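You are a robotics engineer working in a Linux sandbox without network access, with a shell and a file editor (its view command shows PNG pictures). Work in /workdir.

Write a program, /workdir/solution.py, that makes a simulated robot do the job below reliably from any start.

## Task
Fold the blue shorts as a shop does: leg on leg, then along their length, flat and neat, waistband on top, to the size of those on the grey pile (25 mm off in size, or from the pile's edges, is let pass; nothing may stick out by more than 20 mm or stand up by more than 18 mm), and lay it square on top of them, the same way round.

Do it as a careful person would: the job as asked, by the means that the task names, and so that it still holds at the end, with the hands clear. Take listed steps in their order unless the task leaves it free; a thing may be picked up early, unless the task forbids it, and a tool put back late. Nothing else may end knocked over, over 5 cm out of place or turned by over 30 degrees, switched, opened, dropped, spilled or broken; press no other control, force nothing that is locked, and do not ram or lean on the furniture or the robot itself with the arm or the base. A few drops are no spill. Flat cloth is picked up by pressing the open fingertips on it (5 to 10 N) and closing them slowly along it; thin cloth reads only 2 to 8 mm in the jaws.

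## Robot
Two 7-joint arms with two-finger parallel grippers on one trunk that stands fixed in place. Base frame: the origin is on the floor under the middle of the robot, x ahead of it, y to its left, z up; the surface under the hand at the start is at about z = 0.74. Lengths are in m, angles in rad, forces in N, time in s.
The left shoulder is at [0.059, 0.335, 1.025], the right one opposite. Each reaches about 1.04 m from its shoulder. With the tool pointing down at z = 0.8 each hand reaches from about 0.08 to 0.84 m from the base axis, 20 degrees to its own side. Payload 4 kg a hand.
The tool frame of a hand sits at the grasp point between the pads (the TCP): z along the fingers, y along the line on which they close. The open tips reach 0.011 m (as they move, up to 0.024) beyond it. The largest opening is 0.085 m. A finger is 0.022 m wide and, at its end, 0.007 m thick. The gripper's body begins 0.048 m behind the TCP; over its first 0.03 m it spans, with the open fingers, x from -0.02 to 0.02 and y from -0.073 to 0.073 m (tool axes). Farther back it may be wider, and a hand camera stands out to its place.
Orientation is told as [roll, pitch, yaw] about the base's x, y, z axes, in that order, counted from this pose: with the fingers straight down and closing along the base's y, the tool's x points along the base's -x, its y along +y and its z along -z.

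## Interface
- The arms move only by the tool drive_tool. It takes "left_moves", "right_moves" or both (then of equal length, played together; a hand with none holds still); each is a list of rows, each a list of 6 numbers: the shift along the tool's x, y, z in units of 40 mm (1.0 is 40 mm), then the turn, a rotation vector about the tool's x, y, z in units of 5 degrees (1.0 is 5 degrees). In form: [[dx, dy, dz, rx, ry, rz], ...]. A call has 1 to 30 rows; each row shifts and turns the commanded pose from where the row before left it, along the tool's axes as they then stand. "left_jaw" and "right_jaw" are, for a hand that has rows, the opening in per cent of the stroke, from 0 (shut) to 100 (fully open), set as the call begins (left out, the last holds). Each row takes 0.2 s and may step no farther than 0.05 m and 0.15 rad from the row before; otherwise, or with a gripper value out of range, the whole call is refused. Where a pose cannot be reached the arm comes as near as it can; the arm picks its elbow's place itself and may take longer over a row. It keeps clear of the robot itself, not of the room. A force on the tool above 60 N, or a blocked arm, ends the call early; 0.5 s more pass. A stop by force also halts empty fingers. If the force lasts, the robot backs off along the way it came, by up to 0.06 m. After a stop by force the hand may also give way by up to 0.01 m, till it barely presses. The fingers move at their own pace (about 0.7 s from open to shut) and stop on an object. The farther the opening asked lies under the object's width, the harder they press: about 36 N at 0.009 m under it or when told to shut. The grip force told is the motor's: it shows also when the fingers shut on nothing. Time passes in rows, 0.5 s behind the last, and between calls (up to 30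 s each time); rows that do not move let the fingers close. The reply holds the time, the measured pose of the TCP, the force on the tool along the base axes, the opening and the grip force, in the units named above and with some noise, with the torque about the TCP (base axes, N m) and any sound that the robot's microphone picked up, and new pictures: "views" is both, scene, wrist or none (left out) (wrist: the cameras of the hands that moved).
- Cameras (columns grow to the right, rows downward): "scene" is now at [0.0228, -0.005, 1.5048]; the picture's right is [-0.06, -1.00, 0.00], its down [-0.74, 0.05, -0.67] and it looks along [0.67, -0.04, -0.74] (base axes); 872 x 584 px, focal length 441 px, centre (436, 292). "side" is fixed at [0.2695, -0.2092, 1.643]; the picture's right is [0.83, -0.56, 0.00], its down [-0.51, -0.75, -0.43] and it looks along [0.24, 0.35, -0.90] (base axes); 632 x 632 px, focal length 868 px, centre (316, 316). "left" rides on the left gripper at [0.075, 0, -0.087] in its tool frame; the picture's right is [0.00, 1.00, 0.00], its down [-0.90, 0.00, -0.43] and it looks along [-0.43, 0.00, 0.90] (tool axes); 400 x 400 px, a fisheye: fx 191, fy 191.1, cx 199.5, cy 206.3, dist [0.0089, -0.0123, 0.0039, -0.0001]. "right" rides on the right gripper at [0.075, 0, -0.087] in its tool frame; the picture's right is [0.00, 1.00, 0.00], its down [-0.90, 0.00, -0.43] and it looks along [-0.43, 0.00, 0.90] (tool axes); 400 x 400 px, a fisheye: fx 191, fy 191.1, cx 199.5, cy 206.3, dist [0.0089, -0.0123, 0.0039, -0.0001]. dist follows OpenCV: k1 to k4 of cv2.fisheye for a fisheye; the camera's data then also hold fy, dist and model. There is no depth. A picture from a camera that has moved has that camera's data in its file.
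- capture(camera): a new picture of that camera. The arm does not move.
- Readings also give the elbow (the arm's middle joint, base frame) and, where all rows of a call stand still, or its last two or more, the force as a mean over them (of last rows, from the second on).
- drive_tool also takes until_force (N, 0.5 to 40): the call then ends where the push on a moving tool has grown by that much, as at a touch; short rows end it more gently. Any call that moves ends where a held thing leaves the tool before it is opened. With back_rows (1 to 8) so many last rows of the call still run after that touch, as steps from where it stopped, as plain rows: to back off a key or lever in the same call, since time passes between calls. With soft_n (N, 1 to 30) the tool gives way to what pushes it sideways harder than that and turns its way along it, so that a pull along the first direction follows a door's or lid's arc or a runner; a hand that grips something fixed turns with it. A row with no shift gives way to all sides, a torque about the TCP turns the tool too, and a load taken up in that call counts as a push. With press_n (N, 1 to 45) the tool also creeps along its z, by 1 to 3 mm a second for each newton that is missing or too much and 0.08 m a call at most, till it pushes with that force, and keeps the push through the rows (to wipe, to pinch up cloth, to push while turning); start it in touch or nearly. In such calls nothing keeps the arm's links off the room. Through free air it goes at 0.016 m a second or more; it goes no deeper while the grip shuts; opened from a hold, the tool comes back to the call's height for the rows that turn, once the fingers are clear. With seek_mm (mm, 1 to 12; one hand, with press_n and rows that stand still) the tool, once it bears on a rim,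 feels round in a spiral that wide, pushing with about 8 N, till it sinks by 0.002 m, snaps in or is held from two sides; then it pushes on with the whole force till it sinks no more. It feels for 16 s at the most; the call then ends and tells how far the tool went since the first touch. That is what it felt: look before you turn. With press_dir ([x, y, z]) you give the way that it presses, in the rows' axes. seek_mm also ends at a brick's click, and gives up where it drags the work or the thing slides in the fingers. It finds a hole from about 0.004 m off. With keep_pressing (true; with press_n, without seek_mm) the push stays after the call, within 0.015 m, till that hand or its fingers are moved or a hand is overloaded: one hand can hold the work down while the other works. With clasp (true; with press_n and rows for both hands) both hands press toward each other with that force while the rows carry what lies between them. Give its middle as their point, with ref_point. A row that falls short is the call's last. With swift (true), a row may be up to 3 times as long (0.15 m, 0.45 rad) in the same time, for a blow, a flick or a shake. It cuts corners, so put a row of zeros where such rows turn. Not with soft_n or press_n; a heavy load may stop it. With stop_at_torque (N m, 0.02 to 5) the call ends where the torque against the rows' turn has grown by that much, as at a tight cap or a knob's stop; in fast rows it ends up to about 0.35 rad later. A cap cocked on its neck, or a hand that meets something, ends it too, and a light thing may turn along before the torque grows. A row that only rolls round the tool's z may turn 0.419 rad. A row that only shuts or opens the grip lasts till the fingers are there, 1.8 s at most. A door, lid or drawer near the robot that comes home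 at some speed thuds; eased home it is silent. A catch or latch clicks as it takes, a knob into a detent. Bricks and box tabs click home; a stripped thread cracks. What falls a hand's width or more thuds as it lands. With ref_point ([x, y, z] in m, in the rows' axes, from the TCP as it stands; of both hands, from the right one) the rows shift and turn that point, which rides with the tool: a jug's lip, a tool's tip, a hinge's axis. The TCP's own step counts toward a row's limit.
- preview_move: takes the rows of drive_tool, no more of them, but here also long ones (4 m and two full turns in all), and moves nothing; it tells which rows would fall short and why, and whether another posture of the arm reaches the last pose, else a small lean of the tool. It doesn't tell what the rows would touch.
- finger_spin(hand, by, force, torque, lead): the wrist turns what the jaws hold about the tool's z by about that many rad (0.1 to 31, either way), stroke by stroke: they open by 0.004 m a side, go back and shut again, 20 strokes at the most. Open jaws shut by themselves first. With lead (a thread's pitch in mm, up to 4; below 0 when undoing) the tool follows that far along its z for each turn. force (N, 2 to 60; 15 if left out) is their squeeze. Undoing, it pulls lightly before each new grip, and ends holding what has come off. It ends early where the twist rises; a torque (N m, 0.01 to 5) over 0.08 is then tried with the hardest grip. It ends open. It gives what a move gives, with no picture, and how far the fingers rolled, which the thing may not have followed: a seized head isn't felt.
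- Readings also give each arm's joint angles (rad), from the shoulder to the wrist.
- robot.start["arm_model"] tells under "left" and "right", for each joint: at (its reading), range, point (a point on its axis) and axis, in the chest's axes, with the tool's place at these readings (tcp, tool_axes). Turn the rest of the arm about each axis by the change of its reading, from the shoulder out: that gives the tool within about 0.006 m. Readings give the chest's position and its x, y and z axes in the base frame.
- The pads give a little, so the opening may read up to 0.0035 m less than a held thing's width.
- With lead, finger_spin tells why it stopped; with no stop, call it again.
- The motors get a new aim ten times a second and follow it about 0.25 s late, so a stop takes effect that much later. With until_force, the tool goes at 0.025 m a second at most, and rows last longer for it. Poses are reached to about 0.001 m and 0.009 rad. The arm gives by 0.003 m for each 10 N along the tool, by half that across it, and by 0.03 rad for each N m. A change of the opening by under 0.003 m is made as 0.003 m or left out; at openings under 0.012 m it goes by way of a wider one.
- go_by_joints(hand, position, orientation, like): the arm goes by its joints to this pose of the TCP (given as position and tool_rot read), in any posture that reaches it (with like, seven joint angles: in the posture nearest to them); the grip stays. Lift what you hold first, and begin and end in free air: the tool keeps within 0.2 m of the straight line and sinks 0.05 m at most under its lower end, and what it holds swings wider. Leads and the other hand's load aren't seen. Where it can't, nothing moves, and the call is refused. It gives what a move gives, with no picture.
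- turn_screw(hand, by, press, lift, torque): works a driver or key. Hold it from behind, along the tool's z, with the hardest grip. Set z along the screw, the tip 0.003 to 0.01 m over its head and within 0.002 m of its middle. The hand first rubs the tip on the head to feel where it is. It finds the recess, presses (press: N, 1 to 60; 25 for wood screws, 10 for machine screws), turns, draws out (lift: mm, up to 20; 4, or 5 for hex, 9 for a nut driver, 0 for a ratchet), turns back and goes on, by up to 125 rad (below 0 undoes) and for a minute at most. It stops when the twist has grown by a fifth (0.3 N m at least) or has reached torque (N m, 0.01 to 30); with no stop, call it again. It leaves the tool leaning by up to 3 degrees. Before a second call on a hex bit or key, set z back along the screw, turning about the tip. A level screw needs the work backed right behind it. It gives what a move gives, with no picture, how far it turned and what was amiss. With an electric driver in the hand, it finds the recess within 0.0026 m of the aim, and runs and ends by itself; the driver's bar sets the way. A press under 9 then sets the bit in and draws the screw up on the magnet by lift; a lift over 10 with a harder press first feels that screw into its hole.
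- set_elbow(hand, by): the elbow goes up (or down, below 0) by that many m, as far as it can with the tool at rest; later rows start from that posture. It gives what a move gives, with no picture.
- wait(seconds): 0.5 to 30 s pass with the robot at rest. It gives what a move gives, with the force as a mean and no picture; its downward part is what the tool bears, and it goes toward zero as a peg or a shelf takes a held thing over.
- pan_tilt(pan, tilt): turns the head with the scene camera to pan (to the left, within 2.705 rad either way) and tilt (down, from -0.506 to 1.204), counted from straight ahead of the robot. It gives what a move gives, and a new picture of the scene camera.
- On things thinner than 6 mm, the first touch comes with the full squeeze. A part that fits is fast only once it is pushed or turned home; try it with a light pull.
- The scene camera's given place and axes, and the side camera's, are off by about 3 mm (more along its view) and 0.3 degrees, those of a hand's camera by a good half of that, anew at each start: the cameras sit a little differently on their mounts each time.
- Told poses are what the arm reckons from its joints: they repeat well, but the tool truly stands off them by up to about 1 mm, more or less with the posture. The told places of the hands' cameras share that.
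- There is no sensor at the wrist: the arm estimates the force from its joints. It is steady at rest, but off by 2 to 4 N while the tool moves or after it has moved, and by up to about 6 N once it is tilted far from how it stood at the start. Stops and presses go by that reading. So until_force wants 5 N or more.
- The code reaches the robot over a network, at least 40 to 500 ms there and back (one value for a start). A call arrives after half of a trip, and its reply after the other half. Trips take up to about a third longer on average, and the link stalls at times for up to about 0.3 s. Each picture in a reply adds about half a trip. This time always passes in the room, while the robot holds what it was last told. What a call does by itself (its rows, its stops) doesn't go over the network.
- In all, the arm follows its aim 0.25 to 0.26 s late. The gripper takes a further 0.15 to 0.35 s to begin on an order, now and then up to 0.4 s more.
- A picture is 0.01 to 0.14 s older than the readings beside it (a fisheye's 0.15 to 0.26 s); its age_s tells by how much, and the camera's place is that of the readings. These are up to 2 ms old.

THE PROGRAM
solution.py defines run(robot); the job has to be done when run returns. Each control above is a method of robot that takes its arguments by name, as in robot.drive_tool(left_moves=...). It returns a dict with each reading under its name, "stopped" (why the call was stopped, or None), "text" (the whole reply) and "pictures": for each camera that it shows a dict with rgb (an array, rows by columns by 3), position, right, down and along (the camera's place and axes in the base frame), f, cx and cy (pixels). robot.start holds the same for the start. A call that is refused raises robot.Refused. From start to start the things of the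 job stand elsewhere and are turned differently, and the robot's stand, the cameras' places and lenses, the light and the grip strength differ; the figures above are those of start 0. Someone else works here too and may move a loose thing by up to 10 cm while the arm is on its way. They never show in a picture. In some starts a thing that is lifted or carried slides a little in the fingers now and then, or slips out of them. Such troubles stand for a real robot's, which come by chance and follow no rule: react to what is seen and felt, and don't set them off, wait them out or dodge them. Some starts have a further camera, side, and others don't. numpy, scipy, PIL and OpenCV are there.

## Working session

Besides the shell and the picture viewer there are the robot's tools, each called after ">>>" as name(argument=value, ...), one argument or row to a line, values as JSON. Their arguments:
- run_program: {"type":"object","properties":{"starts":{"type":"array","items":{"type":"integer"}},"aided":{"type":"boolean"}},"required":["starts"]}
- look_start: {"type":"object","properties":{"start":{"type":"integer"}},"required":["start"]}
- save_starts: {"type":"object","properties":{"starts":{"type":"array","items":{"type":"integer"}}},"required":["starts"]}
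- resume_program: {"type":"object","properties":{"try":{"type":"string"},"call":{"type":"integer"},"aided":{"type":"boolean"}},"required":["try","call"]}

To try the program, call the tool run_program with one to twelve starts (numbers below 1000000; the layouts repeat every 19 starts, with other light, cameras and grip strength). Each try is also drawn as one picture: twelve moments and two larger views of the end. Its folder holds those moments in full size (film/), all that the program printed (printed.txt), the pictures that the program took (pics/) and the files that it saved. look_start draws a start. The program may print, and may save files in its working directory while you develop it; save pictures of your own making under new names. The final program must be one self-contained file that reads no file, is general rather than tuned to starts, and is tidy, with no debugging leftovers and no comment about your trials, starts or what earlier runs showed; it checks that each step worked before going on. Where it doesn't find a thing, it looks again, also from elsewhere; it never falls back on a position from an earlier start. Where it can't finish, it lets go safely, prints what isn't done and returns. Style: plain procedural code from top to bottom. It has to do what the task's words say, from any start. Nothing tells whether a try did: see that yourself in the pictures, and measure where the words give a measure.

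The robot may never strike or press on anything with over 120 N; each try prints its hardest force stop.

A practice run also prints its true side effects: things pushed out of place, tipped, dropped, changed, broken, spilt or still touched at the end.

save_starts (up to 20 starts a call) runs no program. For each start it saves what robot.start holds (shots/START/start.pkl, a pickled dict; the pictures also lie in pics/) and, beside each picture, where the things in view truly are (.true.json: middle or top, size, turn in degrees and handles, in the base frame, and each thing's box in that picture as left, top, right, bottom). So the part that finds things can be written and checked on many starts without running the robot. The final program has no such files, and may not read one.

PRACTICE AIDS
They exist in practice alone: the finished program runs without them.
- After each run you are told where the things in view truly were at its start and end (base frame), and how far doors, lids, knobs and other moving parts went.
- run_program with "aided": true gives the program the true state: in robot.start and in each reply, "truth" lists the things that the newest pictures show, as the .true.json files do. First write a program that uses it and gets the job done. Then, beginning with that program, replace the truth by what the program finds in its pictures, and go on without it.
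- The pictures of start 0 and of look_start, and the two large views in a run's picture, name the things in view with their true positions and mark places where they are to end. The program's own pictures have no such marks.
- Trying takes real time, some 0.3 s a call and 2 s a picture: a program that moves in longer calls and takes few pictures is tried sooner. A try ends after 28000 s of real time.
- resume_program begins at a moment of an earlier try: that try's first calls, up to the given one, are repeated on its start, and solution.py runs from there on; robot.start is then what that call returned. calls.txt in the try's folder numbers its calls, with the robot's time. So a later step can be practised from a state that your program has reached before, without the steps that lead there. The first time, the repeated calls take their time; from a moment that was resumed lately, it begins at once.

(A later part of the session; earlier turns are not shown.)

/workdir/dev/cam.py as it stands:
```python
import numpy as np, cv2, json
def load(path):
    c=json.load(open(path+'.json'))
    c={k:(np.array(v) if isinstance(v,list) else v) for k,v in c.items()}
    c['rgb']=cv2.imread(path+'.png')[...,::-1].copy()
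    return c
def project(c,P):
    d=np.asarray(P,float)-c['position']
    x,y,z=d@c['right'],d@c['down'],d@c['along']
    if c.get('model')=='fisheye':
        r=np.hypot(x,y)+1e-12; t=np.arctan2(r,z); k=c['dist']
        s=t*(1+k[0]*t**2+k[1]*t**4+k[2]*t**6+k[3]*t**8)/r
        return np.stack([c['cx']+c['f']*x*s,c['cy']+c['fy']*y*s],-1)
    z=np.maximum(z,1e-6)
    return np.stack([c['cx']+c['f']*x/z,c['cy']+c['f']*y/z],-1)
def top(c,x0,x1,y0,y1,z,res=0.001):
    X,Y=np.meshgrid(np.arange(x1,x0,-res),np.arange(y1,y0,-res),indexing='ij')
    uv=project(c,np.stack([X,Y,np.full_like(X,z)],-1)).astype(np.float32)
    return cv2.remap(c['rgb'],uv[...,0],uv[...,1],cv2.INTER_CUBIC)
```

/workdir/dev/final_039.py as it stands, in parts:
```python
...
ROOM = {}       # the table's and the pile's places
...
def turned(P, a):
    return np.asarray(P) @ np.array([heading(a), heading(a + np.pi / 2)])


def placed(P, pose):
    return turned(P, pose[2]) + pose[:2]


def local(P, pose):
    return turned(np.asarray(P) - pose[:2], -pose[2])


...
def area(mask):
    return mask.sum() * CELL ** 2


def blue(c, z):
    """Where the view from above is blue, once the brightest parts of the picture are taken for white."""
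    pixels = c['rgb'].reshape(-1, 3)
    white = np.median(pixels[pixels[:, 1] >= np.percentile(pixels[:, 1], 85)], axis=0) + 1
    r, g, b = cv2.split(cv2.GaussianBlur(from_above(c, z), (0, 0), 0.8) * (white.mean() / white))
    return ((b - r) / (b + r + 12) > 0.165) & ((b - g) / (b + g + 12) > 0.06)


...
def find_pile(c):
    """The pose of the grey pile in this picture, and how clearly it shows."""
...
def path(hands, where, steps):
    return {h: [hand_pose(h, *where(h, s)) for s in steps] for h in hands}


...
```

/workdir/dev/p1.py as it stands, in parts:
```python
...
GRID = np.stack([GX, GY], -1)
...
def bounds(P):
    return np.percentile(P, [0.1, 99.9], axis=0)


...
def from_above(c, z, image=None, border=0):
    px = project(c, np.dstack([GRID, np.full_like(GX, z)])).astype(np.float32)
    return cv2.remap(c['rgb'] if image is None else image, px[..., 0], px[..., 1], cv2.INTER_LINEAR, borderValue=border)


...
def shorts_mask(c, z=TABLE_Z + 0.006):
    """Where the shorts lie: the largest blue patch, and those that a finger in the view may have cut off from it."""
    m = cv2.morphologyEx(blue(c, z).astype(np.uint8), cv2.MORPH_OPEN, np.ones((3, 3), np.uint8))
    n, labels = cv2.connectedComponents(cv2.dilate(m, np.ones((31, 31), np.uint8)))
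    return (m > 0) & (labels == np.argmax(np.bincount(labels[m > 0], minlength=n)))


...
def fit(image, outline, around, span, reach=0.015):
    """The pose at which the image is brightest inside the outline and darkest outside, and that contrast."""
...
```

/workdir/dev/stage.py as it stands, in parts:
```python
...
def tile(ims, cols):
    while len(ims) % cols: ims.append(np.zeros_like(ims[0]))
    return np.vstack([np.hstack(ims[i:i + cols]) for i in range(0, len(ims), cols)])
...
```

```bash
cd /workdir; cat dev/p2.py
```

```text
# ---------------------------------------------------------------- poses of a hand

def leaning(q):
    return Rot.from_rotvec(q[..., [4, 3, 3]] * [1, -1, 0])


def frame(q):
    """The tool's axes, as columns, at the pose or poses q."""
    return (leaning(q) * Rot.from_rotvec(q[..., 5:] * [0, 0, 1])).as_matrix() @ DOWN


def pose_of(p, R, yaw_near):
    lean = unit(R[..., :2, 2]) * np.arccos(np.clip(-R[..., 2:, 2], -1, 1))
    q = np.concatenate([p + 0 * R[..., 0], lean, 0 * lean[..., :1]], -1)
    q[..., 5] = yaw_near + wrap(angle(leaning(q).inv().apply(R[..., 0])) - yaw_near)
    return q


def measured(h, yaw_near):
    R = Rot.from_euler('xyz', STATE[h + '_tool_rot']).as_matrix() @ np.diag([-1., 1., -1.])
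    return pose_of(np.array(STATE[h + '_position']), R, yaw_near)


def overhang(width):
    """How far the fingertips reach beyond the TCP at this opening."""
    return 0.0243 - 0.057 * (1 - np.sqrt(1 - ((width / 2 - 0.0055) / 0.057) ** 2))


def tip(h):
    return AIM[h][:3] + overhang(0.004) * frame(AIM[h])[:, 2]


def at_tip(Q):
    """Poses given for the shut fingertips, as poses of the TCP."""
    Q[:, :3] -= overhang(0.004) * frame(Q)[:, :, 2]
    return Q


def shifted(q, dz, dxy=(0., 0.)):
    return q + np.array([*dxy, dz, 0, 0, 0])


def first_reached(h, Q, stretch=0.70):
    """The first of these poses that the arm reaches with its elbow out and its wrist clear of the body, or None."""
    z = frame(Q)[:, :, 2]
    wrist = Q[:, :3] - 0.31 * z
    gap = np.linalg.norm(wrist - SHOULDER[h], axis=1, keepdims=True)
    along = (wrist - SHOULDER[h]) / gap
    out = unit(np.cross([0, 0, SIDE[h]], along))
    bend = np.arccos(np.clip((0.3143 ** 2 + gap ** 2 - 0.4208 ** 2) / (2 * 0.3143 * gap), -1, 1))
    forearm = along * np.cos(bend) - (0.66 * SIDE[h] * np.cross(along, out) + 0.75 * out) * np.sin(bend)
    twist = Q[:, 5] - angle(leaning(Q).inv().apply(forearm))
    good = (0.29 < gap[:, 0]) & (gap[:, 0] < stretch) & ((forearm * z).sum(1) > np.cos(1.92)) & (abs(twist) < 2.85)
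    good &= ((wrist[:, 0] > 0.24) | (SIDE[h] * wrist[:, 1] > 0.55)) & (np.linalg.norm(wrist - HEAD, axis=1) > 0.28)
    return Q[good.argmax()] if good.any() else None


def nearest_first(a, b, wanted):
    A = np.stack(np.meshgrid(a, b), -1).reshape(-1, 2)
    return A[np.argsort(np.linalg.norm(A - wanted, axis=1))]


def hand_pose(h, p, yaw, lean=(0., 0.)):
    """The pose with the shut fingertips at p whose lean is nearest to the one given, or None."""
    change = nearest_first(np.arange(-33, 57) * 0.03, np.arange(-6, 7) * 0.1, (0, 0))
    lean = lean + turned(change, angle(np.array(p[:2]) - SHOULDER[h][:2]))
    Q = at_tip(np.hstack([np.tile(p, (len(lean), 1)), lean, np.full((len(lean), 1), yaw)]))
    q = first_reached(h, Q)
    return first_reached(h, Q, 0.722) if q is None else q


def edge_pose(h, p, inward, roll, tilt, width=0.008, give=1.5, stretch=0.70):
    """A pose across an edge, with the outer fingertip down at p, or None. It leans by roll toward `inward`, and by tilt
    toward the right of that; the roll gives way to the reach by up to `give`, and the tilt if that is not enough."""
    side = np.sign(tilt)
    A = nearest_first(roll + np.arange(-give, give + 0.01, 0.05), 4 * tilt + np.arange(-12, 13) * 0.2, (roll, 4 * tilt)) / [1, 4]
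    A = A[(A[:, 0] < 1.6) & (abs(A[:, 1]) < 1.1)]
    R = (Rot.from_euler('z', inward) * Rot.from_euler('YX', -A) * Rot.from_euler('z', -side * np.pi / 2)).as_matrix() @ DOWN
    across = -side * R[:, :, 1]
    tcp = p + across * width / 2 - overhang(width) * R[:, :, 2]
    tcp[:, 2] += np.maximum(0.007 * across[:, 2], -(width + 0.007) * across[:, 2]) + 0.011 * abs(R[:, 2, 0])
    return first_reached(h, pose_of(tcp, R, inward - side * np.pi / 2), stretch)


def view_pose(h, p):
    """A pose from which the hand's camera sees the cloth round p."""
    radial = angle(p - SHOULDER[h][:2])
    t = np.array(sorted(np.arange(-0.5, 1.2, 0.05), key=abs))[:, None]
    Q = np.hstack([np.tile([*p, TABLE_Z], (len(t), 1)), t * heading(radial), radial + 0 * t])
    Q[:, :3] -= frame(Q) @ [0.075, 0, 0.33]
    return first_reached(h, Q)


def pinch_pose(h, p, z, yaw, width):
    """A pose with both open fingertips on the level z around p; the yaw gives way where the reach asks for it."""
    radial = angle(p - SHOULDER[h][:2])
    for k in np.linspace(0, 1, 11):
        y = yaw + (radial - yaw) * k
        t = np.array(sorted(np.arange(-0.6, 0.76 + 0.35 * k, 0.04), key=abs))[:, None]
        back = overhang(width) * np.sin(t) - 0.011 * np.cos(t) * np.clip(t / 0.2, -1, 1)
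        height = z + overhang(width) * np.cos(t) + 0.011 * abs(np.sin(t))
        q = first_reached(h, np.hstack([p - back * heading(y), height, t * heading(y), y + 0 * t]))
        if q is not None:
            return q
    say('NO PINCH POSE', h, np.array(p), yaw)
    raise Lost('out of reach')


def closing_along(h, p, direction):
    """The yaw that closes the fingers along this direction, with the hand's camera away from the shoulder."""
    radial = angle(p - SHOULDER[h][:2])
    return radial + wrap(2 * (direction + np.pi / 2 - radial)) / 2


def resting(h):
    return np.array([0.38, SIDE[h] * 0.57, 1.08, 0, 0, 0])


# ---------------------------------------------------------------- moving

def note(reply):
    STATE.update({k: v for k, v in reply.items() if k != 'pictures'})
    log_reply(reply)
    return reply


def row(a, b):
    A, B = frame(a), frame(b)
    return [float(v) for v in (*(A.T @ (b[:3] - a[:3]) / 0.04), *(Rot.from_matrix(A.T @ B).as_rotvec() / np.radians(5)))]


def drive(robot, poses, **options):
    """One call that takes each hand through its poses, a row each."""
    rows = {h + '_moves': [row(a, b) for a, b in zip([AIM[h]] + qs[:-1], qs)] for h, qs in poses.items()}
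    reply = note(robot.drive_tool(**rows, **options))
    STATE['short'] = False
    for h, qs in poses.items():
        now = measured(h, qs[-1][5])
        off = np.linalg.norm(now[:3] - qs[-1][:3]) > 0.01 or np.linalg.norm(row(now, qs[-1])[3:]) > 0.6
        STATE['short'] |= off and 'press_n' not in options
        AIM[h] = now if off or reply['stopped'] or 'press_n' in options else qs[-1].copy()
    log_drive(reply, poses, options)
    return reply


def need_reach(paths):
    if any(q is None for w in paths.values() for q in w):
        say('NO POSE', *[(h, [q is not None for q in w]) for h, w in paths.items()])
        raise Lost('out of reach')


def follow(robot, poses, **options):
    """Take the hands through their poses, a row each, and check that nothing stopped them or slipped out."""
    need_reach(poses)
    for i in range(0, max(map(len, poses.values())), 30):
        reply = drive(robot, {h: qs[i:i + 30] for h, qs in poses.items()}, **options)
        if reply['stopped']:
            raise Lost(reply['stopped'])
        if any(is_empty(h) for h in HELD):
            raise Lost('the cloth slipped out')
        if STATE['short']:
            break
    return reply


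def move(robot, paths, speed=0.24, hold=0, **options):
    """Take the hands through their waypoints together, at one speed or at one for each stretch."""
    need_reach(paths)
    paths = {h: np.vstack([AIM[h], *w]) for h, w in paths.items()}
    step = 0.2 * np.asarray(speed)
    if step.max() > 0.049:
        options['swift'] = True
    D = np.array([np.diff(w, axis=0) for w in paths.values()])
    turn = np.linalg.norm(D[..., 3:5], axis=2) + abs(D[..., 5])
    s = np.cumsum([0, *(np.maximum(np.linalg.norm(D[..., :3], axis=2), turn / 3).max(0) / step + 1e-9)])
    at = np.concatenate([np.linspace(0, s[-1], max(1, int(np.ceil(s[-1] - 1e-6))) + 1)[1:], np.full(hold, s[-1])])
    poses = {h: [np.array([np.interp(t, s, w[:, k]) for k in range(6)]) for t in at] for h, w in paths.items()}
    return follow(robot, poses, **options)


def path(hands, where, steps):
    return {h: [hand_pose(h, *where(h, s)) for s in steps] for h in hands}


def still(hands, rows=1):
    return {h: [AIM[h]] * rows for h in hands}


def jaws(hands, width):
    return {h + '_jaw': min(100., width / 0.00085) for h in hands}


def is_empty(h):
    return STATE[h + '_gripper_width'] < 0.0008


def set_posture(robot, h):
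    """Bring the arm to rest with its elbow out; from higher up it has more room to swing round."""
    for rise in (0.1, 0.1, -0.2):
        try:
            note(robot.go_by_joints(hand=h, position=[float(v) for v in resting(h)[:3]], orientation=[0., 0., np.pi],
                                    like=[-1.25, 0.62, -1.3, 1.4, 0.6, 1.6, 0.]))
            AIM[h] = measured(h, 0.)
            say('posture', h, AIM[h], STATE[h + '_joint angles'])
            return
        except robot.Refused:
            say('posture refused')
            move(robot, {h: [shifted(AIM[h], rise)]})


def park(robot):
    """Both hands out of the head's view, with their elbows out."""
    away = [h for h in HANDS if np.linalg.norm(AIM[h] - resting(h)) > 0.02]
    if away:
        move(robot, {h: [shifted(AIM[h], 0.05 * (AIM[h][2] < 0.95)), resting(h)] for h in away}, speed=0.45)
    for h in away:
        if STATE['short'] or not -2.1 < STATE[h + '_joint angles'][2] < -0.6:
            set_posture(robot, h)


def head_view(robot):
    return note(robot.capture(camera='scene'))['pictures']['scene']


def turn_head(robot, pan, tilt=0.85):
    return note(robot.pan_tilt(pan=pan, tilt=tilt))['pictures']['scene']


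def look(robot):
    """Where the shorts lie, seen from the head with the hands out of the way."""
    park(robot)
    mask = shorts_mask(head_view(robot))
    for pan in (-0.7, 0.7):
        if area(mask) < 0.02:
            mask = shorts_mask(turn_head(robot, pan))
            turn_head(robot, 0.)
    if area(mask) < 0.02:
        raise Lost('the shorts are not in view')
    return mask


def hand_views(robot, places):
    """Pictures from the hands' cameras, each of its place."""
    return move(robot, {h: [view_pose(h, p)] for h, p in places.items()}, speed=0.45, hold=1, views='wrist')['pictures']


# ---------------------------------------------------------------- handling cloth

def corner_near(mask, p, out, radius=0.07):
    P = points(mask)
    d = np.linalg.norm(P - p, axis=1)
    return extreme(P[d < max(radius, d.min() + 0.03)], out)


def pinch(robot, poses):
    """From above these poses: press the open fingertips on the cloth and shut them along it."""
    move(robot, {h: [shifted(q, 0.04), shifted(q, 0.012), q] for h, q in poses.items()}, speed=[0.24, 0.2, 0.08])
    drive(robot, still(poses, 2), press_n=7)
    drive(robot, still(poses), press_n=7, **jaws(poses, 0))
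    HELD.update(h for h in poses if not is_empty(h))


def hover(robot, poses, width):
    """Go above these poses with the jaws opened so far, and give the pictures of the hands' cameras."""
    above = {h: shifted(q, 0.085) for h, q in poses.items()}
    reply = move(robot, {h: [q] for h, q in above.items()}, speed=0.45, hold=1, views='wrist', **jaws(poses, width))
    if any(np.linalg.norm(AIM[h][:3] - q[:3]) > 0.03 for h, q in above.items()):
        raise Lost('out of reach')
    return reply['pictures']


def pinch_corners(robot, corners, width, inset):
    """corners: for each hand the corner's place, the way it points and the way the fingers are to close.
    A hand that comes up empty tries again, wider open and farther in."""
    def poses(at):
        return {h: pinch_pose(h, p - inset * heading(corners[h][1]), floor(p) + 0.005, closing_along(h, p, corners[h][2]), width)
                for h, p in at.items()}

    for _ in range(3):
        expected = {h: c[0] for h, c in corners.items() if h not in HELD}
        pictures = hover(robot, poses(expected), width)
        at = {h: corner_near(shorts_mask(pictures[h], floor(p) + 0.006), p, corners[h][1], 0.06) + 0.002 * heading(corners[h][1])
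              for h, p in expected.items()}
        say('pinch', *[(h, np.round(corners[h][0], 3).tolist(), np.round(at[h], 3).tolist()) for h in at])
        if any(np.linalg.norm(at[h] - p) > 0.08 for h, p in expected.items()):
            raise Lost('the shorts have been moved')
        pinch(robot, poses(at))
        if HELD.issuperset(corners):
            return
        say('MISS')
        empty = [h for h in at if h not in HELD]
        move(robot, {h: [shifted(AIM[h], 0.03)] for h in empty})
        width, inset = width + 0.01, inset + 0.007
    raise Lost('the fingers shut on nothing')


def sweep_poses(edges, inward, tilt, thick, width, opening):
    """The poses in which the inner fingers pin the layers while the outer ones have swept in from `width` to `opening`."""
    roll = min(thick / (opening + 0.007), 0.45)
    ahead = np.array([*heading(inward), 0]) * (0.85 * (width - opening) - 0.007)
    for stretch in (0.70, 0.718):
        poses = {h: edge_pose(h, p + ahead, inward, roll, tilt[h], opening, 0.1, stretch) for h, p in edges.items()}
        if all(q is not None for q in poses.values()):
            return poses
        say('NO SWEEP POSE', stretch, edges, inward, roll, tilt)
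    raise Lost('out of reach')


def sweep_shut(robot, edges, inward, tilt, thick, width):
    """From above these edges: grip all their layers."""
    poses = sweep_poses(edges, inward, tilt, thick, width, width)
    move(robot, {h: [shifted(q, 0.015), shifted(q, 0.002)] for h, q in poses.items()}, speed=[0.2, 0.08])
    drive(robot, still(edges, 2), press_n=6)
    for opening in np.linspace(width, 0, 5)[1:]:
        poses = sweep_poses(edges, inward, tilt, thick, width, max(opening, 1.5 * thick))
        drive(robot, {h: list(np.linspace(AIM[h], q, 4)[1:]) for h, q in poses.items()}, press_n=6, **jaws(edges, opening))
    HELD.update(edges)
    if any(STATE[h + '_gripper_width'] < 0.0055 for h in edges):
        raise Lost('the fingers did not catch all layers')


def edge_at(mask, pose, x, y):
    P = local(GRID[mask], pose)
    P = P[(abs(P[:, 1] - y) < 0.014) & (abs(P[:, 0] - x) < 0.08)]
    if len(P) < 50 or abs(P[:, 0].min() - x) > 0.04:
        raise Lost('the shorts have been moved')
    return np.percentile(P[:, 0], 0.5)


def grip_edge(robot, pose, x, lanes, tilt, thick, width):
    """Grip the near edge, at about x in the frame `pose`, with each hand in its lane. Gives its x in each lane."""
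    def edges(at):
        return {h: np.array([*placed([at[h], y], pose), floor(placed([at[h] - 0.03, y], pose))]) for h, y in lanes.items()}

    pictures = hover(robot, sweep_poses(edges({h: x for h in lanes}), pose[2], tilt, thick, width, width), width)
    at = {h: edge_at(shorts_mask(pictures[h], TABLE_Z + thick), pose, x, y) for h, y in lanes.items()}
    sweep_shut(robot, edges(at), pose[2], tilt, thick, width)
    say('edge', x, at, lanes)
    return at


def let_go(robot, hands, width=0.04, brush=None):
    """Open and rise; with brush, first draw each hand that way, so that it lays the pinched bit down."""
    hands = list(hands)
    HELD.difference_update(hands)
    drive(robot, still(hands), **jaws(hands, width))
    ways = {}
    for h in hands:
        slide = np.array([*heading(brush[h]), 0]) * 0.05 if brush else np.zeros(3)
        back = -0.04 * frame(AIM[h])[:, 2]
        ways[h] = [hand_pose(h, tip(h) + d, AIM[h][5], AIM[h][3:5]) for d in (slide, slide + back, slide + back + [0, 0, 0.05])]
        ways[h] = [shifted(AIM[h], 0.04 * i) if q is None else q for i, q in enumerate(ways[h])]
    move(robot, ways, speed=[0.1, 0.24, 0.24])


def tension():
    return (np.array(STATE['right_force']) - STATE['left_force']) @ unit(tip('left') - tip('right')) / 2


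def shake_out(robot):
    """Flick what hangs from both hands up and down. Arms at full stretch cannot follow a flick, so they are drawn in for it."""
    hung = dict(AIM)
    drawn_in = {h: shifted(q, 0., on_table(-0.15, 0.)) for h, q in hung.items()}
    move(robot, {h: [q] for h, q in drawn_in.items()})
    for _ in range(3):
        move(robot, {h: [shifted(q, 0.12), q] for h, q in drawn_in.items()}, speed=0.62)
    move(robot, {h: [q] for h, q in hung.items()}, hold=3)


def hang_and_lay(robot, ends, trail, height, travel, yaws, low, widest=0, shake=False, swing=False):
    """Lift the cloth till it hangs, then sink toward `ends` so that it lies down behind the hands in the direction `trail`.
    Two hands draw it taut first, up to `widest`. A swing throws its lower edge out before it touches."""
    hands, ends = list(ends), dict(ends)
    start, yaw0 = {h: tip(h) for h in hands}, {h: AIM[h][5] for h in hands}
    yaw1 = {h: (yaw0[h] + yaws[h]) / 2 for h in hands}
    high = TABLE_Z + height

    def hanging(h, back=0.):
        return np.array([*(ends[h] + (travel - back) * heading(trail)), high]), yaw1[h]

    def rising(h, s):
        return start[h] + (hanging(h)[0] - start[h]) * [s ** 1.5, s ** 1.5, min(1, 1.15 * s)], yaw0[h] + (yaw1[h] - yaw0[h]) * s

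    def sinking(h, s):
        bottom = floor(ends[h]) + low
        z = bottom + (high - bottom) * (1 - s) ** 1.35
        return [*(ends[h] + travel * (1 - s) * heading(trail)), z], yaw1[h] + (yaws[h] - yaw1[h]) * s

    while travel > 0.55 * height and any(np.linalg.norm(hanging(h)[0] - SHOULDER[h]) > (0.99 if swing else 1.012) for h in hands):
        travel -= 0.005
    move(robot, path(hands, rising, np.linspace(0.05, 1, 9)), speed=[0.12, 0.24] + [0.33] * 7, hold=2)
    say('HANG', high, travel)
    while widest and tension() < 4 and np.linalg.norm(ends['left'] - ends['right']) < widest - 0.005:
        d = ends['left'] - ends['right']
        ends = {h: ends[h] + SIDE[h] * unit(d) * min(0.03, widest - np.linalg.norm(d)) / 2 for h in hands}
        move(robot, path(hands, hanging, [0.]), hold=2)
    if shake:
        shake_out(robot)
    if swing:
        # The rows keep time with the cloth's own swing, and the hands straighten evenly, so that no joint holds them back.
        lean = {h: AIM[h][3:5] for h in hands}
        out = path(hands, lambda h, back: (*hanging(h, back), lean[h] * (1 - back / 0.65)), (0.05, 0.1, 0.15, 0.1, 0.05, 0., 0.03))
        down = path(hands, lambda h, s: (*sinking(h, s), lean[h] * (1 - s ** 0.8)),
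                    (0.18, 0.3, 0.42, 0.54, 0.65, 0.75, 0.83, 0.9, 0.96, 1.))
        follow(robot, {h: out[h] + down[h] for h in hands}, swift=True)
    else:
        move(robot, path(hands, sinking, np.linspace(0.1, 1, 10)), speed=[0.24] * 9 + [0.15])


def put_down(robot):
    """Bring whatever is still held, or is caught between the hands, down to the table, and let go."""
    note(robot.wait(seconds=1.))
    HELD.difference_update([h for h in HANDS if is_empty(h)])
    if tension() > 5:
        HELD.update(h for h in HANDS if not is_empty(h))
    if HELD and max(AIM[h][2] for h in HELD) > TABLE_Z + 0.12:
        try:
            for h in set(HANDS) - HELD:
                move(robot, {h: [shifted(AIM[h], 0.05), resting(h)]}, speed=0.45)
            ends = {h: on_table(ROOM['lane'], ROOM['middle'] + SIDE[h] * 0.14 * (len(HELD) - 1)) for h in HELD}
            move(robot, {h: [hand_pose(h, p, AIM[h][5]) for p in ([*(tip(h)[:2] + end) / 2, tip(h)[2]], [*end, TABLE_Z + 0.07])]
                         for h, end in ends.items()})
        except (Lost, robot.Refused) as why:
            print('Putting down early:', why)
    let_go(robot, HANDS)


# ---------------------------------------------------------------- the pile

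def locate_pile(robot):
    """Measure the pile from close by; where it does not show, look for it with the head first."""
    for pan in (None, -0.6, 0.):
        if pan is not None:
            park(robot)
            pose, clear = find_pile(turn_head(robot, pan))
            turn_head(robot, 0.)
            if clear < 0.025:
                continue
            ROOM['pile'] = pose
        pose, clear = find_pile(hand_views(robot, {'right': ROOM['pile'][:2]})['right'])
        if clear > 0.05:
            ROOM['pile'] = pose
            return pose
    raise Lost('the grey pile was not found')


def top_view(robot):
    """The shorts on the pile, seen from close by: their mask, their pose and how well they fill the pile's outline."""
    park(robot)
    mask = shorts_mask(hand_views(robot, {'right': ROOM['pile'][:2]})['right'], PILE_Z + 0.012)
    pose, contrast = fit(mask, FOLDED, ROOM['pile'][2], 25)
    return mask, pose, contrast.mean()


def pat(robot, spots, pose):
    """Press the fingertips briefly on each of these spots, which lie close together in the frame `pose` on the pile."""
    poses = [pinch_pose('right', p, PILE_Z + 0.008, pose[2], 0.014) for p in placed(np.array(spots), pose)]
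    move(robot, {'right': [shifted(poses[0], 0.07), shifted(poses[0], 0.045)]}, speed=0.3, **jaws(['right'], 0.014))
    follow(robot, {'right': [shifted(q, dz) for q in poses for dz in (0.045, 0.014, 0., 0., 0.045)]}, swift=True)


def push_pile(robot, goal):
    """Push the pile sideways to the pose `goal`, with a hand's open fingers low against its edge."""
    pile = ROOM['pile']
    ROOM.setdefault('home', pile)
    leftward = local(goal[:2], pile)[1] > 0
    spot, inward = ((-0.012, -0.148), 1.475) if leftward else ((0.02, 0.155), -np.pi / 2)
    h = 'right' if leftward or goal[1] < -0.4 else 'left'
    # Far out to the right the arm cannot lean the hand from beyond the pile, and turns it the other way round.
    lean, yaw = (0.15, inward - np.pi) if leftward and pile[1] < -0.45 else (0.55, inward)

    def pushing(at, gap, z):
        way = heading(at[2] + inward)
        q = hand_pose(h, [*(placed(spot, at) - (0.011 + gap) * way), TABLE_Z + z], at[2] + yaw, lean * way)
        if q is not None:
            R = frame(q)
            q[:3] += (overhang(0.004) - overhang(0.085)) * R[:, 2] + [0, 0, 0.05 * abs(R[2, 1]) + 0.011 * abs(R[2, 0])]
        return q

    along = [pushing(on_arc(pile, goal, s), 0., 0.004) for s in np.linspace(0, 1, 7)]
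    say('PUSH', h, pile, goal, along[0], along[-1])
    move(robot, {h: [pushing(pile, 0.035, 0.13)]}, speed=0.45, **jaws([h], 0.085))
    move(robot, {h: [pushing(pile, 0.035, 0.03), pushing(pile, 0.03, 0.004)] + along}, speed=[0.2, 0.1] + [0.07] * 7, hold=1)
    ROOM['pile'] = goal
    move(robot, {h: [pushing(goal, 0.035, 0.01), pushing(goal, 0.045, 0.13)]}, speed=[0.12, 0.24])


def slide_pile(robot, goal):
    """Push the pile, bare or with the shorts on it, till it is seen to stand at the pose `goal`."""
    for _ in range(3):
        park(robot)
        push_pile(robot, goal)
        mask, pose, contrast = top_view(robot)
        if area(mask & (np.linalg.norm(GRID - goal[:2], axis=2) < 0.2)) < 0.01:
            locate_pile(robot)
        elif contrast > 0.7:
            ROOM['pile'] = pose
        say('BACK', local(ROOM['pile'][:2], goal), ROOM['pile'][2] - goal[2], contrast, area(mask))
        if abs(local(ROOM['pile'][:2], goal)[1]) < 0.025:
            return
    raise Lost('the pile would not slide to its place')


def put_pile_back(robot):
    """Slide the pile back to where it stood, if it was moved."""
    if 'home' in ROOM:
        slide_pile(robot, ROOM['home'])
        del ROOM['home']
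```

```bash
cd /workdir; cat dev/judge.py; cat dev/ed.py; cat dev/final.py; ls; ls tries 2>/dev/null | tail -20
```

```text
"""judge.py RUN: the last close view of each try, with the true pile's outline"""
import sys,glob,re,os; sys.path.insert(0,'/workdir/dev')
import numpy as np, cv2
from stage import tile
from cam import load, project
import importlib.util
spec=importlib.util.spec_from_file_location('m','/workdir/dev/final_039.py'); m=importlib.util.module_from_spec(spec); spec.loader.exec_module(m)
piles = {0:(.49,-.463,-97),1:(.601,-.548,-71),2:(.115,-.87,-135),3:(.586,-.747,-105),4:(.409,-.483,-91),5:(.597,-.554,-82),6:(.504,-.535,-70),7:(.455,-.498,-98),8:(.564,-.405,-100),9:(.588,-.185,-79),10:(.711,-.601,-96),11:(.648,-.611,-98),12:(.638,-.619,-107),13:(.643,-.095,-84),14:(.689,-.47,-66),15:(.646,-.5,-66),16:(.646,-.542,-101),17:(.475,-.107,-112),18:(.618,-.442,-90)}
ims=[]
for d in sorted(glob.glob('runs/%s_start*'%sys.argv[1])):
    s=int(d.split('start')[1]); fs=sorted(glob.glob(d+'/pics/*_right.png'))
    if len(fs)<3: continue
    c=load(fs[-1][:-4]); x,y,a=piles[s%19]; pile=np.array([x,y,np.radians(a+90)])
    z=0.786; mask=m.shorts_mask(c,z); pose,con=m.fit(mask,m.FOLDED,pile[2],25)
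    low,high=m.bounds(m.local(m.GRID[mask],pile))
    print(s,'layout',s%19,'size',np.round((high-low)*1000),'low',np.round((low+m.SIZE/2)*1000),'high',np.round((high-m.SIZE/2)*1000),'turn %.1f fill %.2f crease %.3f'%(np.degrees(pose[2]-pile[2]),con.mean(),m.creases(c,pose,z)))
    X,Y=np.meshgrid(np.arange(0.2,-0.2,-0.00085),np.arange(0.2,-0.2,-0.00085),indexing='ij')
    uv=project(c,np.dstack([m.placed(np.stack([X,Y],-1),pile),np.full_like(X,z)])).astype(np.float32)
    v=cv2.remap(c['rgb'],uv[...,0],uv[...,1],cv2.INTER_CUBIC).astype(float)
    v=np.ascontiguousarray(np.clip(v*165/np.median(v[200:300,150:250,2]),0,255).astype(np.uint8))
    cv2.polylines(v,[np.round((0.2-m.FOLDED[:,::-1])/0.00085).astype(np.int32)],True,(255,120,0),1)
    cv2.putText(v,'%d (layout %d)'%(s,s%19),(4,18),0,0.6,(255,0,0),2); ims.append(v)
cv2.imwrite('dev/v.png',tile(ims,4)[...,::-1])
def sub(f, a, b):
    f = '/workdir/dev/' + f
    s = open(f).read(); assert s.count(a) == 1, (f, a, s.count(a)); open(f, 'w').write(s.replace(a, b))
def between(f, a, b, new):
    f = '/workdir/dev/' + f
    s = open(f).read(); assert s.count(a) == 1, (a, s.count(a)); i = s.index(a); j = s.index(b, i)
    open(f, 'w').write(s[:i] + new + s[j:])
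"""solution.py from the parts, without the lines that only log"""
import re
s = ''.join(open('/workdir/dev/' + f).read() for f in ('head.txt', 'p1.py', 'p2.py', 'p3.py'))
s = re.sub(r'(?m)^ *(say|log_reply|log_drive)\(.*\n', '', s)
s = re.sub(r'\n+# -------', '\n\n\n# -------', s)
open('/workdir/solution.py', 'w').write(s.rstrip() + '\n')
compile(s, 'solution.py', 'exec')
__pycache__
dev
pics
runs
shots
solution.py
start0
```

```bash
cd /workdir; ls runs | tail -30; ls runs/039_start1007; cat runs/039_start1007/printed.txt; python3 dev/judge.py 039
```

```text
036_start166
036_start169
036_start181
036_start185
036_start200
037_start191
037_start194
037_start195
037_start197
037_start201
037_start202
037_start204
037_start205
037_start206
037_start208
037_start219
037_start238
038_start2
039_start1007
039_start1008
039_start1009
039_start1010
039_start1011
039_start1013
039_start1015
039_start1016
039_start1019
039_start1020
039_start1021
039_start1024
calls.txt
film
film.png
pics
printed.txt
solution.py
The step 'lay_on_pile' did not work: the shorts are not folded neatly.
The shorts lie folded on the pile.
1007 layout 0 size [273. 308.] low [18.  7.] high [13. -1.] turn -1.7 fill 0.93 crease 0.017
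1008 layout 1 size [270. 294.] low [22. 13.] high [14. -8.] turn -0.1 fill 0.89 crease 0.019
1010 layout 3 size [266. 309.] low [17. -7.] high [  6. -13.] turn 0.4 fill 0.93 crease 0.028
1011 layout 4 size [268. 296.] low [14. 14.] high [ 3. -5.] turn 0.7 fill 0.91 crease 0.015
1013 layout 6 size [264. 320.] low [14.  3.] high [0. 8.] turn 1.1 fill 0.87 crease 0.028
1015 layout 8 size [264. 295.] low [ 9. 12.] high [-5. -7.] turn 0.6 fill 0.86 crease 0.023
1016 layout 9 size [271. 316.] low [8. 1.] high [1. 2.] turn -1.0 fill 0.89 crease 0.022
1019 layout 12 size [264. 306.] low [10.  7.] high [-4. -2.] turn 0.2 fill 0.93 crease 0.026
1020 layout 13 size [273. 304.] low [15. 27.] high [10. 17.] turn 0.0 fill 0.88 crease 0.020
1021 layout 14 size [281. 298.] low [9. 5.] high [ 11. -12.] turn -2.7 fill 0.88 crease 0.016
1024 layout 17 size [283. 325.] low [18. 14.] high [22. 24.] turn -3.7 fill 0.92 crease 0.022
```

```bash
cd /workdir; cat dev/ends.py; cat dev/folded.py; cat dev/mk.sh; cat dev/lint.py
```

```text
import sys,glob,os; sys.path.insert(0,'dev')
from cam import *
run=sys.argv[1]; which=sys.argv[2] if len(sys.argv)>2 else 'scene'; idx=int(sys.argv[3]) if len(sys.argv)>3 else -1
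only=sys.argv[4].split(',') if len(sys.argv)>4 else None
ims=[]
for d in sorted(glob.glob(f'runs/{run}_start*'),key=lambda s:int(s.split('start')[1])):
    if only and d.split('start')[1] not in only: continue
    fs=sorted(glob.glob(d+f'/pics/*_{which}.png'))
    c=load(fs[idx][:-4])
    im=top(c,0.2,0.95,-0.45,0.55,0.745,0.002)[...,::-1].copy()
    cv2.putText(im,d.split('start')[1]+' '+os.path.basename(fs[idx])[:3],(10,30),0,0.8,(0,0,255),2)
    ims.append(im)
while len(ims)%4: ims.append(ims[0]*0)
cv2.imwrite('dev/v.png',np.vstack([np.hstack(ims[i:i+4]) for i in range(0,len(ims),4)]))
"""folded.py RUN: each close view of a packet on the table, with the gate's measures"""
import sys,glob,re,os; sys.path.insert(0,'/workdir/dev')
import numpy as np, cv2
from stage import tile
from cam import load, project
import importlib.util
spec=importlib.util.spec_from_file_location('m','/workdir/dev/final_039.py'); m=importlib.util.module_from_spec(spec); spec.loader.exec_module(m)
ims=[]
for d in sorted(glob.glob('runs/%s_start*'%sys.argv[1])):
    s=int(d.split('start')[1])
    for f in sorted(glob.glob(d+'/pics/*_left.png')):
        if os.path.exists(f.replace('left','right')): continue
        c=load(f[:-4])
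        if c['position'][2]<1.02: continue
        z=0.752; mask=m.shorts_mask(c,z)
        if not 0.045<m.area(mask)<0.1: continue
        pose,con=m.fit(mask,m.FOLDED,0,25)
        if con.mean()<0.45: continue
        low,high=m.bounds(m.local(m.GRID[mask],pose)); pose[:2]=m.placed((low+high)/2,pose)
        t='%d %s c%.2f %s k%.3f'%(s,os.path.basename(f)[:3],con.mean(),np.round((high-low)*1000).astype(int),m.creases(c,pose,z)); print(t)
        X,Y=np.meshgrid(np.arange(0.19,-0.19,-0.001),np.arange(0.19,-0.19,-0.001),indexing='ij')
        uv=project(c,np.dstack([m.placed(np.stack([X,Y],-1),pose),np.full_like(X,z)])).astype(np.float32)
        v=cv2.remap(c['rgb'],uv[...,0],uv[...,1],cv2.INTER_CUBIC).astype(float)
        v=np.ascontiguousarray(np.clip(v*165/np.median(v[160:240,120:200,2]),0,255).astype(np.uint8))
        cv2.putText(v,t,(4,16),0,0.5,(255,0,0),1); ims.append(v)
cv2.imwrite('dev/v.png',tile(ims,5)[...,::-1])
#!/bin/bash
# mk.sh EXTRA...: solution.py from the parts, and extra files after them
cd /workdir; cat dev/dbg.py dev/p1.py dev/p2.py dev/p3.py > solution.py
for f in "$@"; do echo >> solution.py; cat dev/$f >> solution.py; done
python3 -c "import ast;ast.parse(open('/workdir/solution.py').read())"
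import ast, builtins, symtable
src=open('/workdir/solution.py').read(); t=ast.parse(src)
top=symtable.symtable(src,'s','exec'); G={s.get_name() for s in top.get_symbols() if s.is_assigned() or s.is_imported() or s.is_namespace()}
used=set()
def walk(st):
    for s in st.get_symbols():
        if s.is_global() and s.is_referenced():
            used.add(s.get_name())
            if s.get_name() not in G and not hasattr(builtins,s.get_name()): print('undefined',st.get_name(),s.get_name())
    for c in st.get_children(): walk(c)
walk(top)
used|={s.get_name() for s in top.get_symbols() if s.is_referenced()}
print('unused globals',G-used)
for f in ast.walk(t):
    if isinstance(f,ast.FunctionDef):
        st={n.id for n in ast.walk(f) if isinstance(n,ast.Name) and isinstance(n.ctx,ast.Store)}|{a.arg for a in f.args.args}
        ld={n.id for n in ast.walk(f) if isinstance(n,ast.Name) and isinstance(n.ctx,ast.Load)}
        if st-ld-{'_'}: print('unused',f.name,st-ld-{'_'})
```

```bash
cd /workdir; cat > dev/bare.py <<'EOF'
"""bare.py RUN: the close view of the bare pile, with the true box (orange) and the measured outline (green)"""
import sys,glob,re,os; sys.path.insert(0,'/workdir/dev')
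import numpy as np, cv2
from stage import tile
from cam import load, project
import importlib.util
spec=importlib.util.spec_from_file_location('m','/workdir/dev/final_039.py'); m=importlib.util.module_from_spec(spec); spec.loader.exec_module(m)
piles = {0:(.49,-.463,-97),1:(.601,-.548,-71),2:(.115,-.87,-135),3:(.586,-.747,-105),4:(.409,-.483,-91),5:(.597,-.554,-82),6:(.504,-.535,-70),7:(.455,-.498,-98),8:(.564,-.405,-100),9:(.588,-.185,-79),10:(.711,-.601,-96),11:(.648,-.611,-98),12:(.638,-.619,-107),13:(.643,-.095,-84),14:(.689,-.47,-66),15:(.646,-.5,-66),16:(.646,-.542,-101),17:(.475,-.107,-112),18:(.618,-.442,-90)}
ims=[]
for d in sorted(glob.glob('runs/%s_start*'%sys.argv[1])):
    s=int(d.split('start')[1]); x,y,a=piles[s%19]; pile=np.array([x,y,np.radians(a+90)])
    for f in sorted(glob.glob(d+'/pics/*_right.png')):
        if os.path.exists(f.replace('right','left')): continue
        c=load(f[:-4])
        if c['position'][2]<1.02 or np.linalg.norm(np.array(c['position'][:2])-pile[:2])>0.3: continue
        if m.area(m.blue(c,0.77)&(np.linalg.norm(m.GRID-pile[:2],axis=2)<0.12))>0.005: continue
        m.ROOM.update(turn=pile[2],near=m.turned(pile[:2],-pile[2])[0]-0.3,left=m.turned(pile[:2],-pile[2])[1]+0.9)
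        pose,clear=m.find_pile(c)
        print(s,np.round(m.local(pose[:2],pile)*1000),round(np.degrees(pose[2]-pile[2]),1),round(clear,2),np.round(m.local(np.array(c['position'][:2]),pile),2))
        X,Y=np.meshgrid(np.arange(0.2,-0.2,-0.00085),np.arange(0.2,-0.2,-0.00085),indexing='ij')
        uv=project(c,np.dstack([m.placed(np.stack([X,Y],-1),pile),np.full_like(X,0.762)])).astype(np.float32)
        v=cv2.remap(c['rgb'],uv[...,0],uv[...,1],cv2.INTER_CUBIC).astype(float)
        v=np.ascontiguousarray(np.clip(v*130/np.median(v[200:300,150:250,2]),0,255).astype(np.uint8))
        box=np.array([(1,1),(1,-1),(-1,-1),(-1,1)])*[.139,.1585]
        cv2.polylines(v,[np.round((0.2-box[:,::-1])/0.00085).astype(np.int32)],True,(255,120,0),1)
        cv2.polylines(v,[np.round((0.2-m.local(m.placed(m.FOLDED,pose),pile)[:,::-1])/0.00085).astype(np.int32)],True,(0,200,0),1)
        cv2.putText(v,'%d (layout %d)'%(s,s%19),(4,18),0,0.6,(255,0,0),2); ims.append(v)
        break
cv2.imwrite('dev/v.png',tile(ims[:8],4)[...,::-1])
EOF
python3 dev/bare.py 039
```

```text
1007 [10.  3.] -0.1 0.32 [-0.01  0.01]
1008 [ 9. -0.] -0.6 0.35 [0.01 0.  ]
1010 [13. -3.] 0.1 0.27 [-0.01  0.02]
1011 [8. 2.] -0.7 0.23 [-0.01  0.02]
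1013 [6. 2.] -0.3 0.31 [0. 0.]
1015 [7. 4.] -1.1 0.27 [-0.01  0.01]
1016 [5. 0.] -0.6 0.31 [-0.    0.01]
1019 [2. 2.] 0.3 0.31 [-0.01  0.01]
1020 [9. 2.] -0.5 0.27 [-0.01  0.01]
1021 [6. 1.] -1.2 0.26 [-0.02  0.01]
1024 [13.  5.] -1.0 0.3 [ 0.   -0.01]
```

View /workdir/dev/v.png

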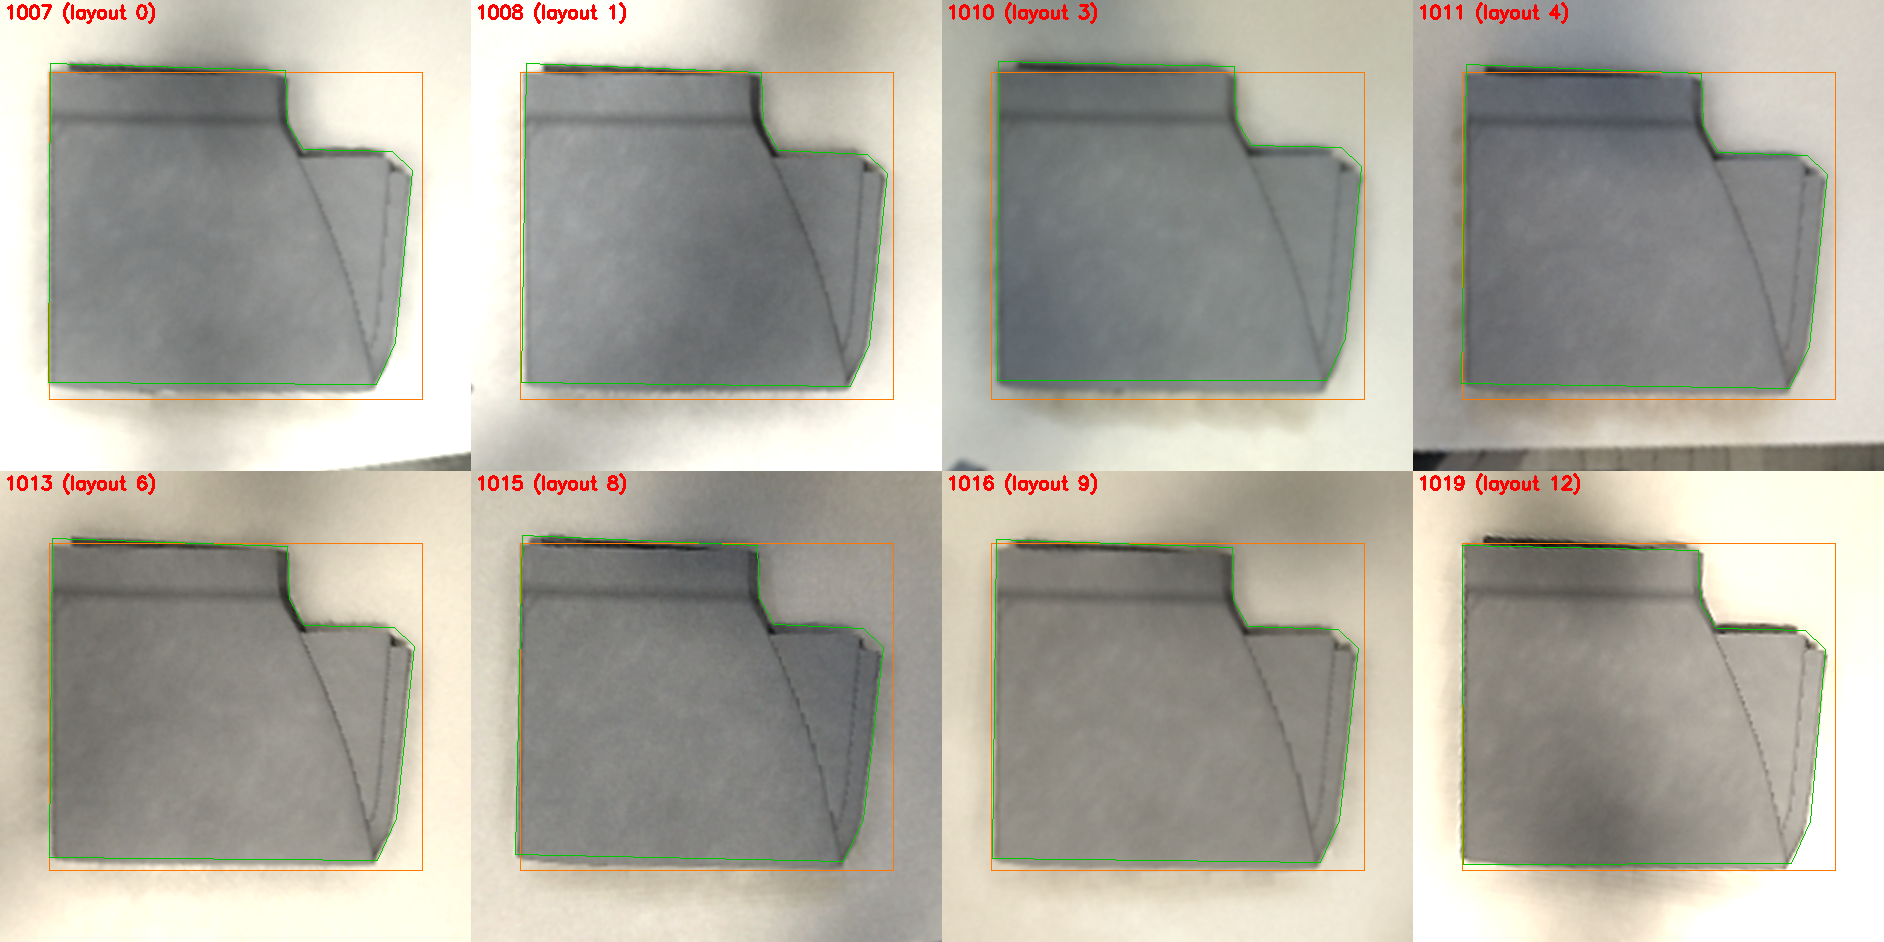

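```bash
cd /workdir; cp dev/p1.py dev/old12_p1.py; cp dev/p2.py dev/old12_p2.py; cp dev/p3.py dev/old12_p3.py
cat > dev/crease_cmp.py <<'EOF'
import sys,glob,re,os; sys.path.insert(0,'/workdir/dev')
import numpy as np, cv2
from stage import tile
from cam import load, project
import importlib.util
spec=importlib.util.spec_from_file_location('m','/workdir/dev/final_039.py'); m=importlib.util.module_from_spec(spec); spec.loader.exec_module(m)
rows=[]
for run in sys.argv[1:]:
  for d in sorted(glob.glob('runs/%s_start*'%run)):
    s=int(d.split('start')[1])
    for f in sorted(glob.glob(d+'/pics/*_left.png')):
        if os.path.exists(f.replace('left','right')): continue
        c=load(f[:-4])
        if c['position'][2]<1.02: continue
        z=0.752; mask=m.shorts_mask(c,z)
        if not 0.045<m.area(mask)<0.1: continue
        pose,con=m.fit(mask,m.FOLDED,0,25)
        if con.mean()<0.45: continue
        low,high=m.bounds(m.local(m.GRID[mask],pose)); pose[:2]=m.placed((low+high)/2,pose)
        grey=np.log(m.from_above(c,z).astype(np.float32).mean(2)+8)
        dark=cv2.GaussianBlur(grey,(0,0),4)-cv2.GaussianBlur(grey,(0,0),1)
        L=m.local(m.GRID,pose)
        ks=[np.percentile(dark[(abs(L-[(hi-0.1)/2,0.0625])<[(hi+0.1)/2,0.0625]).all(2)],98) for hi in (0.06,0.04,0.02)]
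        X,Y=np.meshgrid(np.arange(0.19,-0.19,-0.001),np.arange(0.19,-0.19,-0.001),indexing='ij')
        uv=project(c,np.dstack([m.placed(np.stack([X,Y],-1),pose),np.full_like(X,z)])).astype(np.float32)
        v=cv2.remap(c['rgb'],uv[...,0],uv[...,1],cv2.INTER_CUBIC).astype(float)
        v=np.ascontiguousarray(np.clip(v*165/np.median(v[160:240,120:200,2]),0,255).astype(np.uint8))
        t='%s/%d %.3f %.3f %.3f'%(run,s,*ks)
        cv2.putText(v,t,(4,16),0,0.55,(255,0,0),2); rows.append((ks[0],t,v))
rows.sort(key=lambda r:-r[0])
for r in rows[:24]: print(r[1])
print(len(rows))
cv2.imwrite('dev/v.png',tile([r[2] for r in rows[:10]],5)[...,::-1])
EOF
python3 dev/crease_cmp.py 035 036 037 039
```

```text
039/1007 0.105 0.096 0.082
037/205 0.079 0.080 0.074
037/205 0.077 0.076 0.074
037/205 0.075 0.077 0.079
039/1013 0.065 0.040 0.037
036/181 0.052 0.038 0.034
039/1013 0.052 0.031 0.030
039/1020 0.049 0.039 0.041
036/169 0.045 0.027 0.028
039/1019 0.041 0.032 0.032
037/197 0.041 0.024 0.025
039/1016 0.038 0.035 0.034
037/201 0.037 0.036 0.037
036/169 0.037 0.031 0.031
039/1008 0.036 0.026 0.027
039/1010 0.035 0.018 0.019
036/158 0.034 0.032 0.034
037/238 0.034 0.018 0.018
039/1007 0.030 0.030 0.031
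036/181 0.030 0.029 0.026
037/206 0.029 0.022 0.023
036/185 0.029 0.026 0.027
037/202 0.028 0.026 0.024
039/1015 0.028 0.022 0.021
39
```

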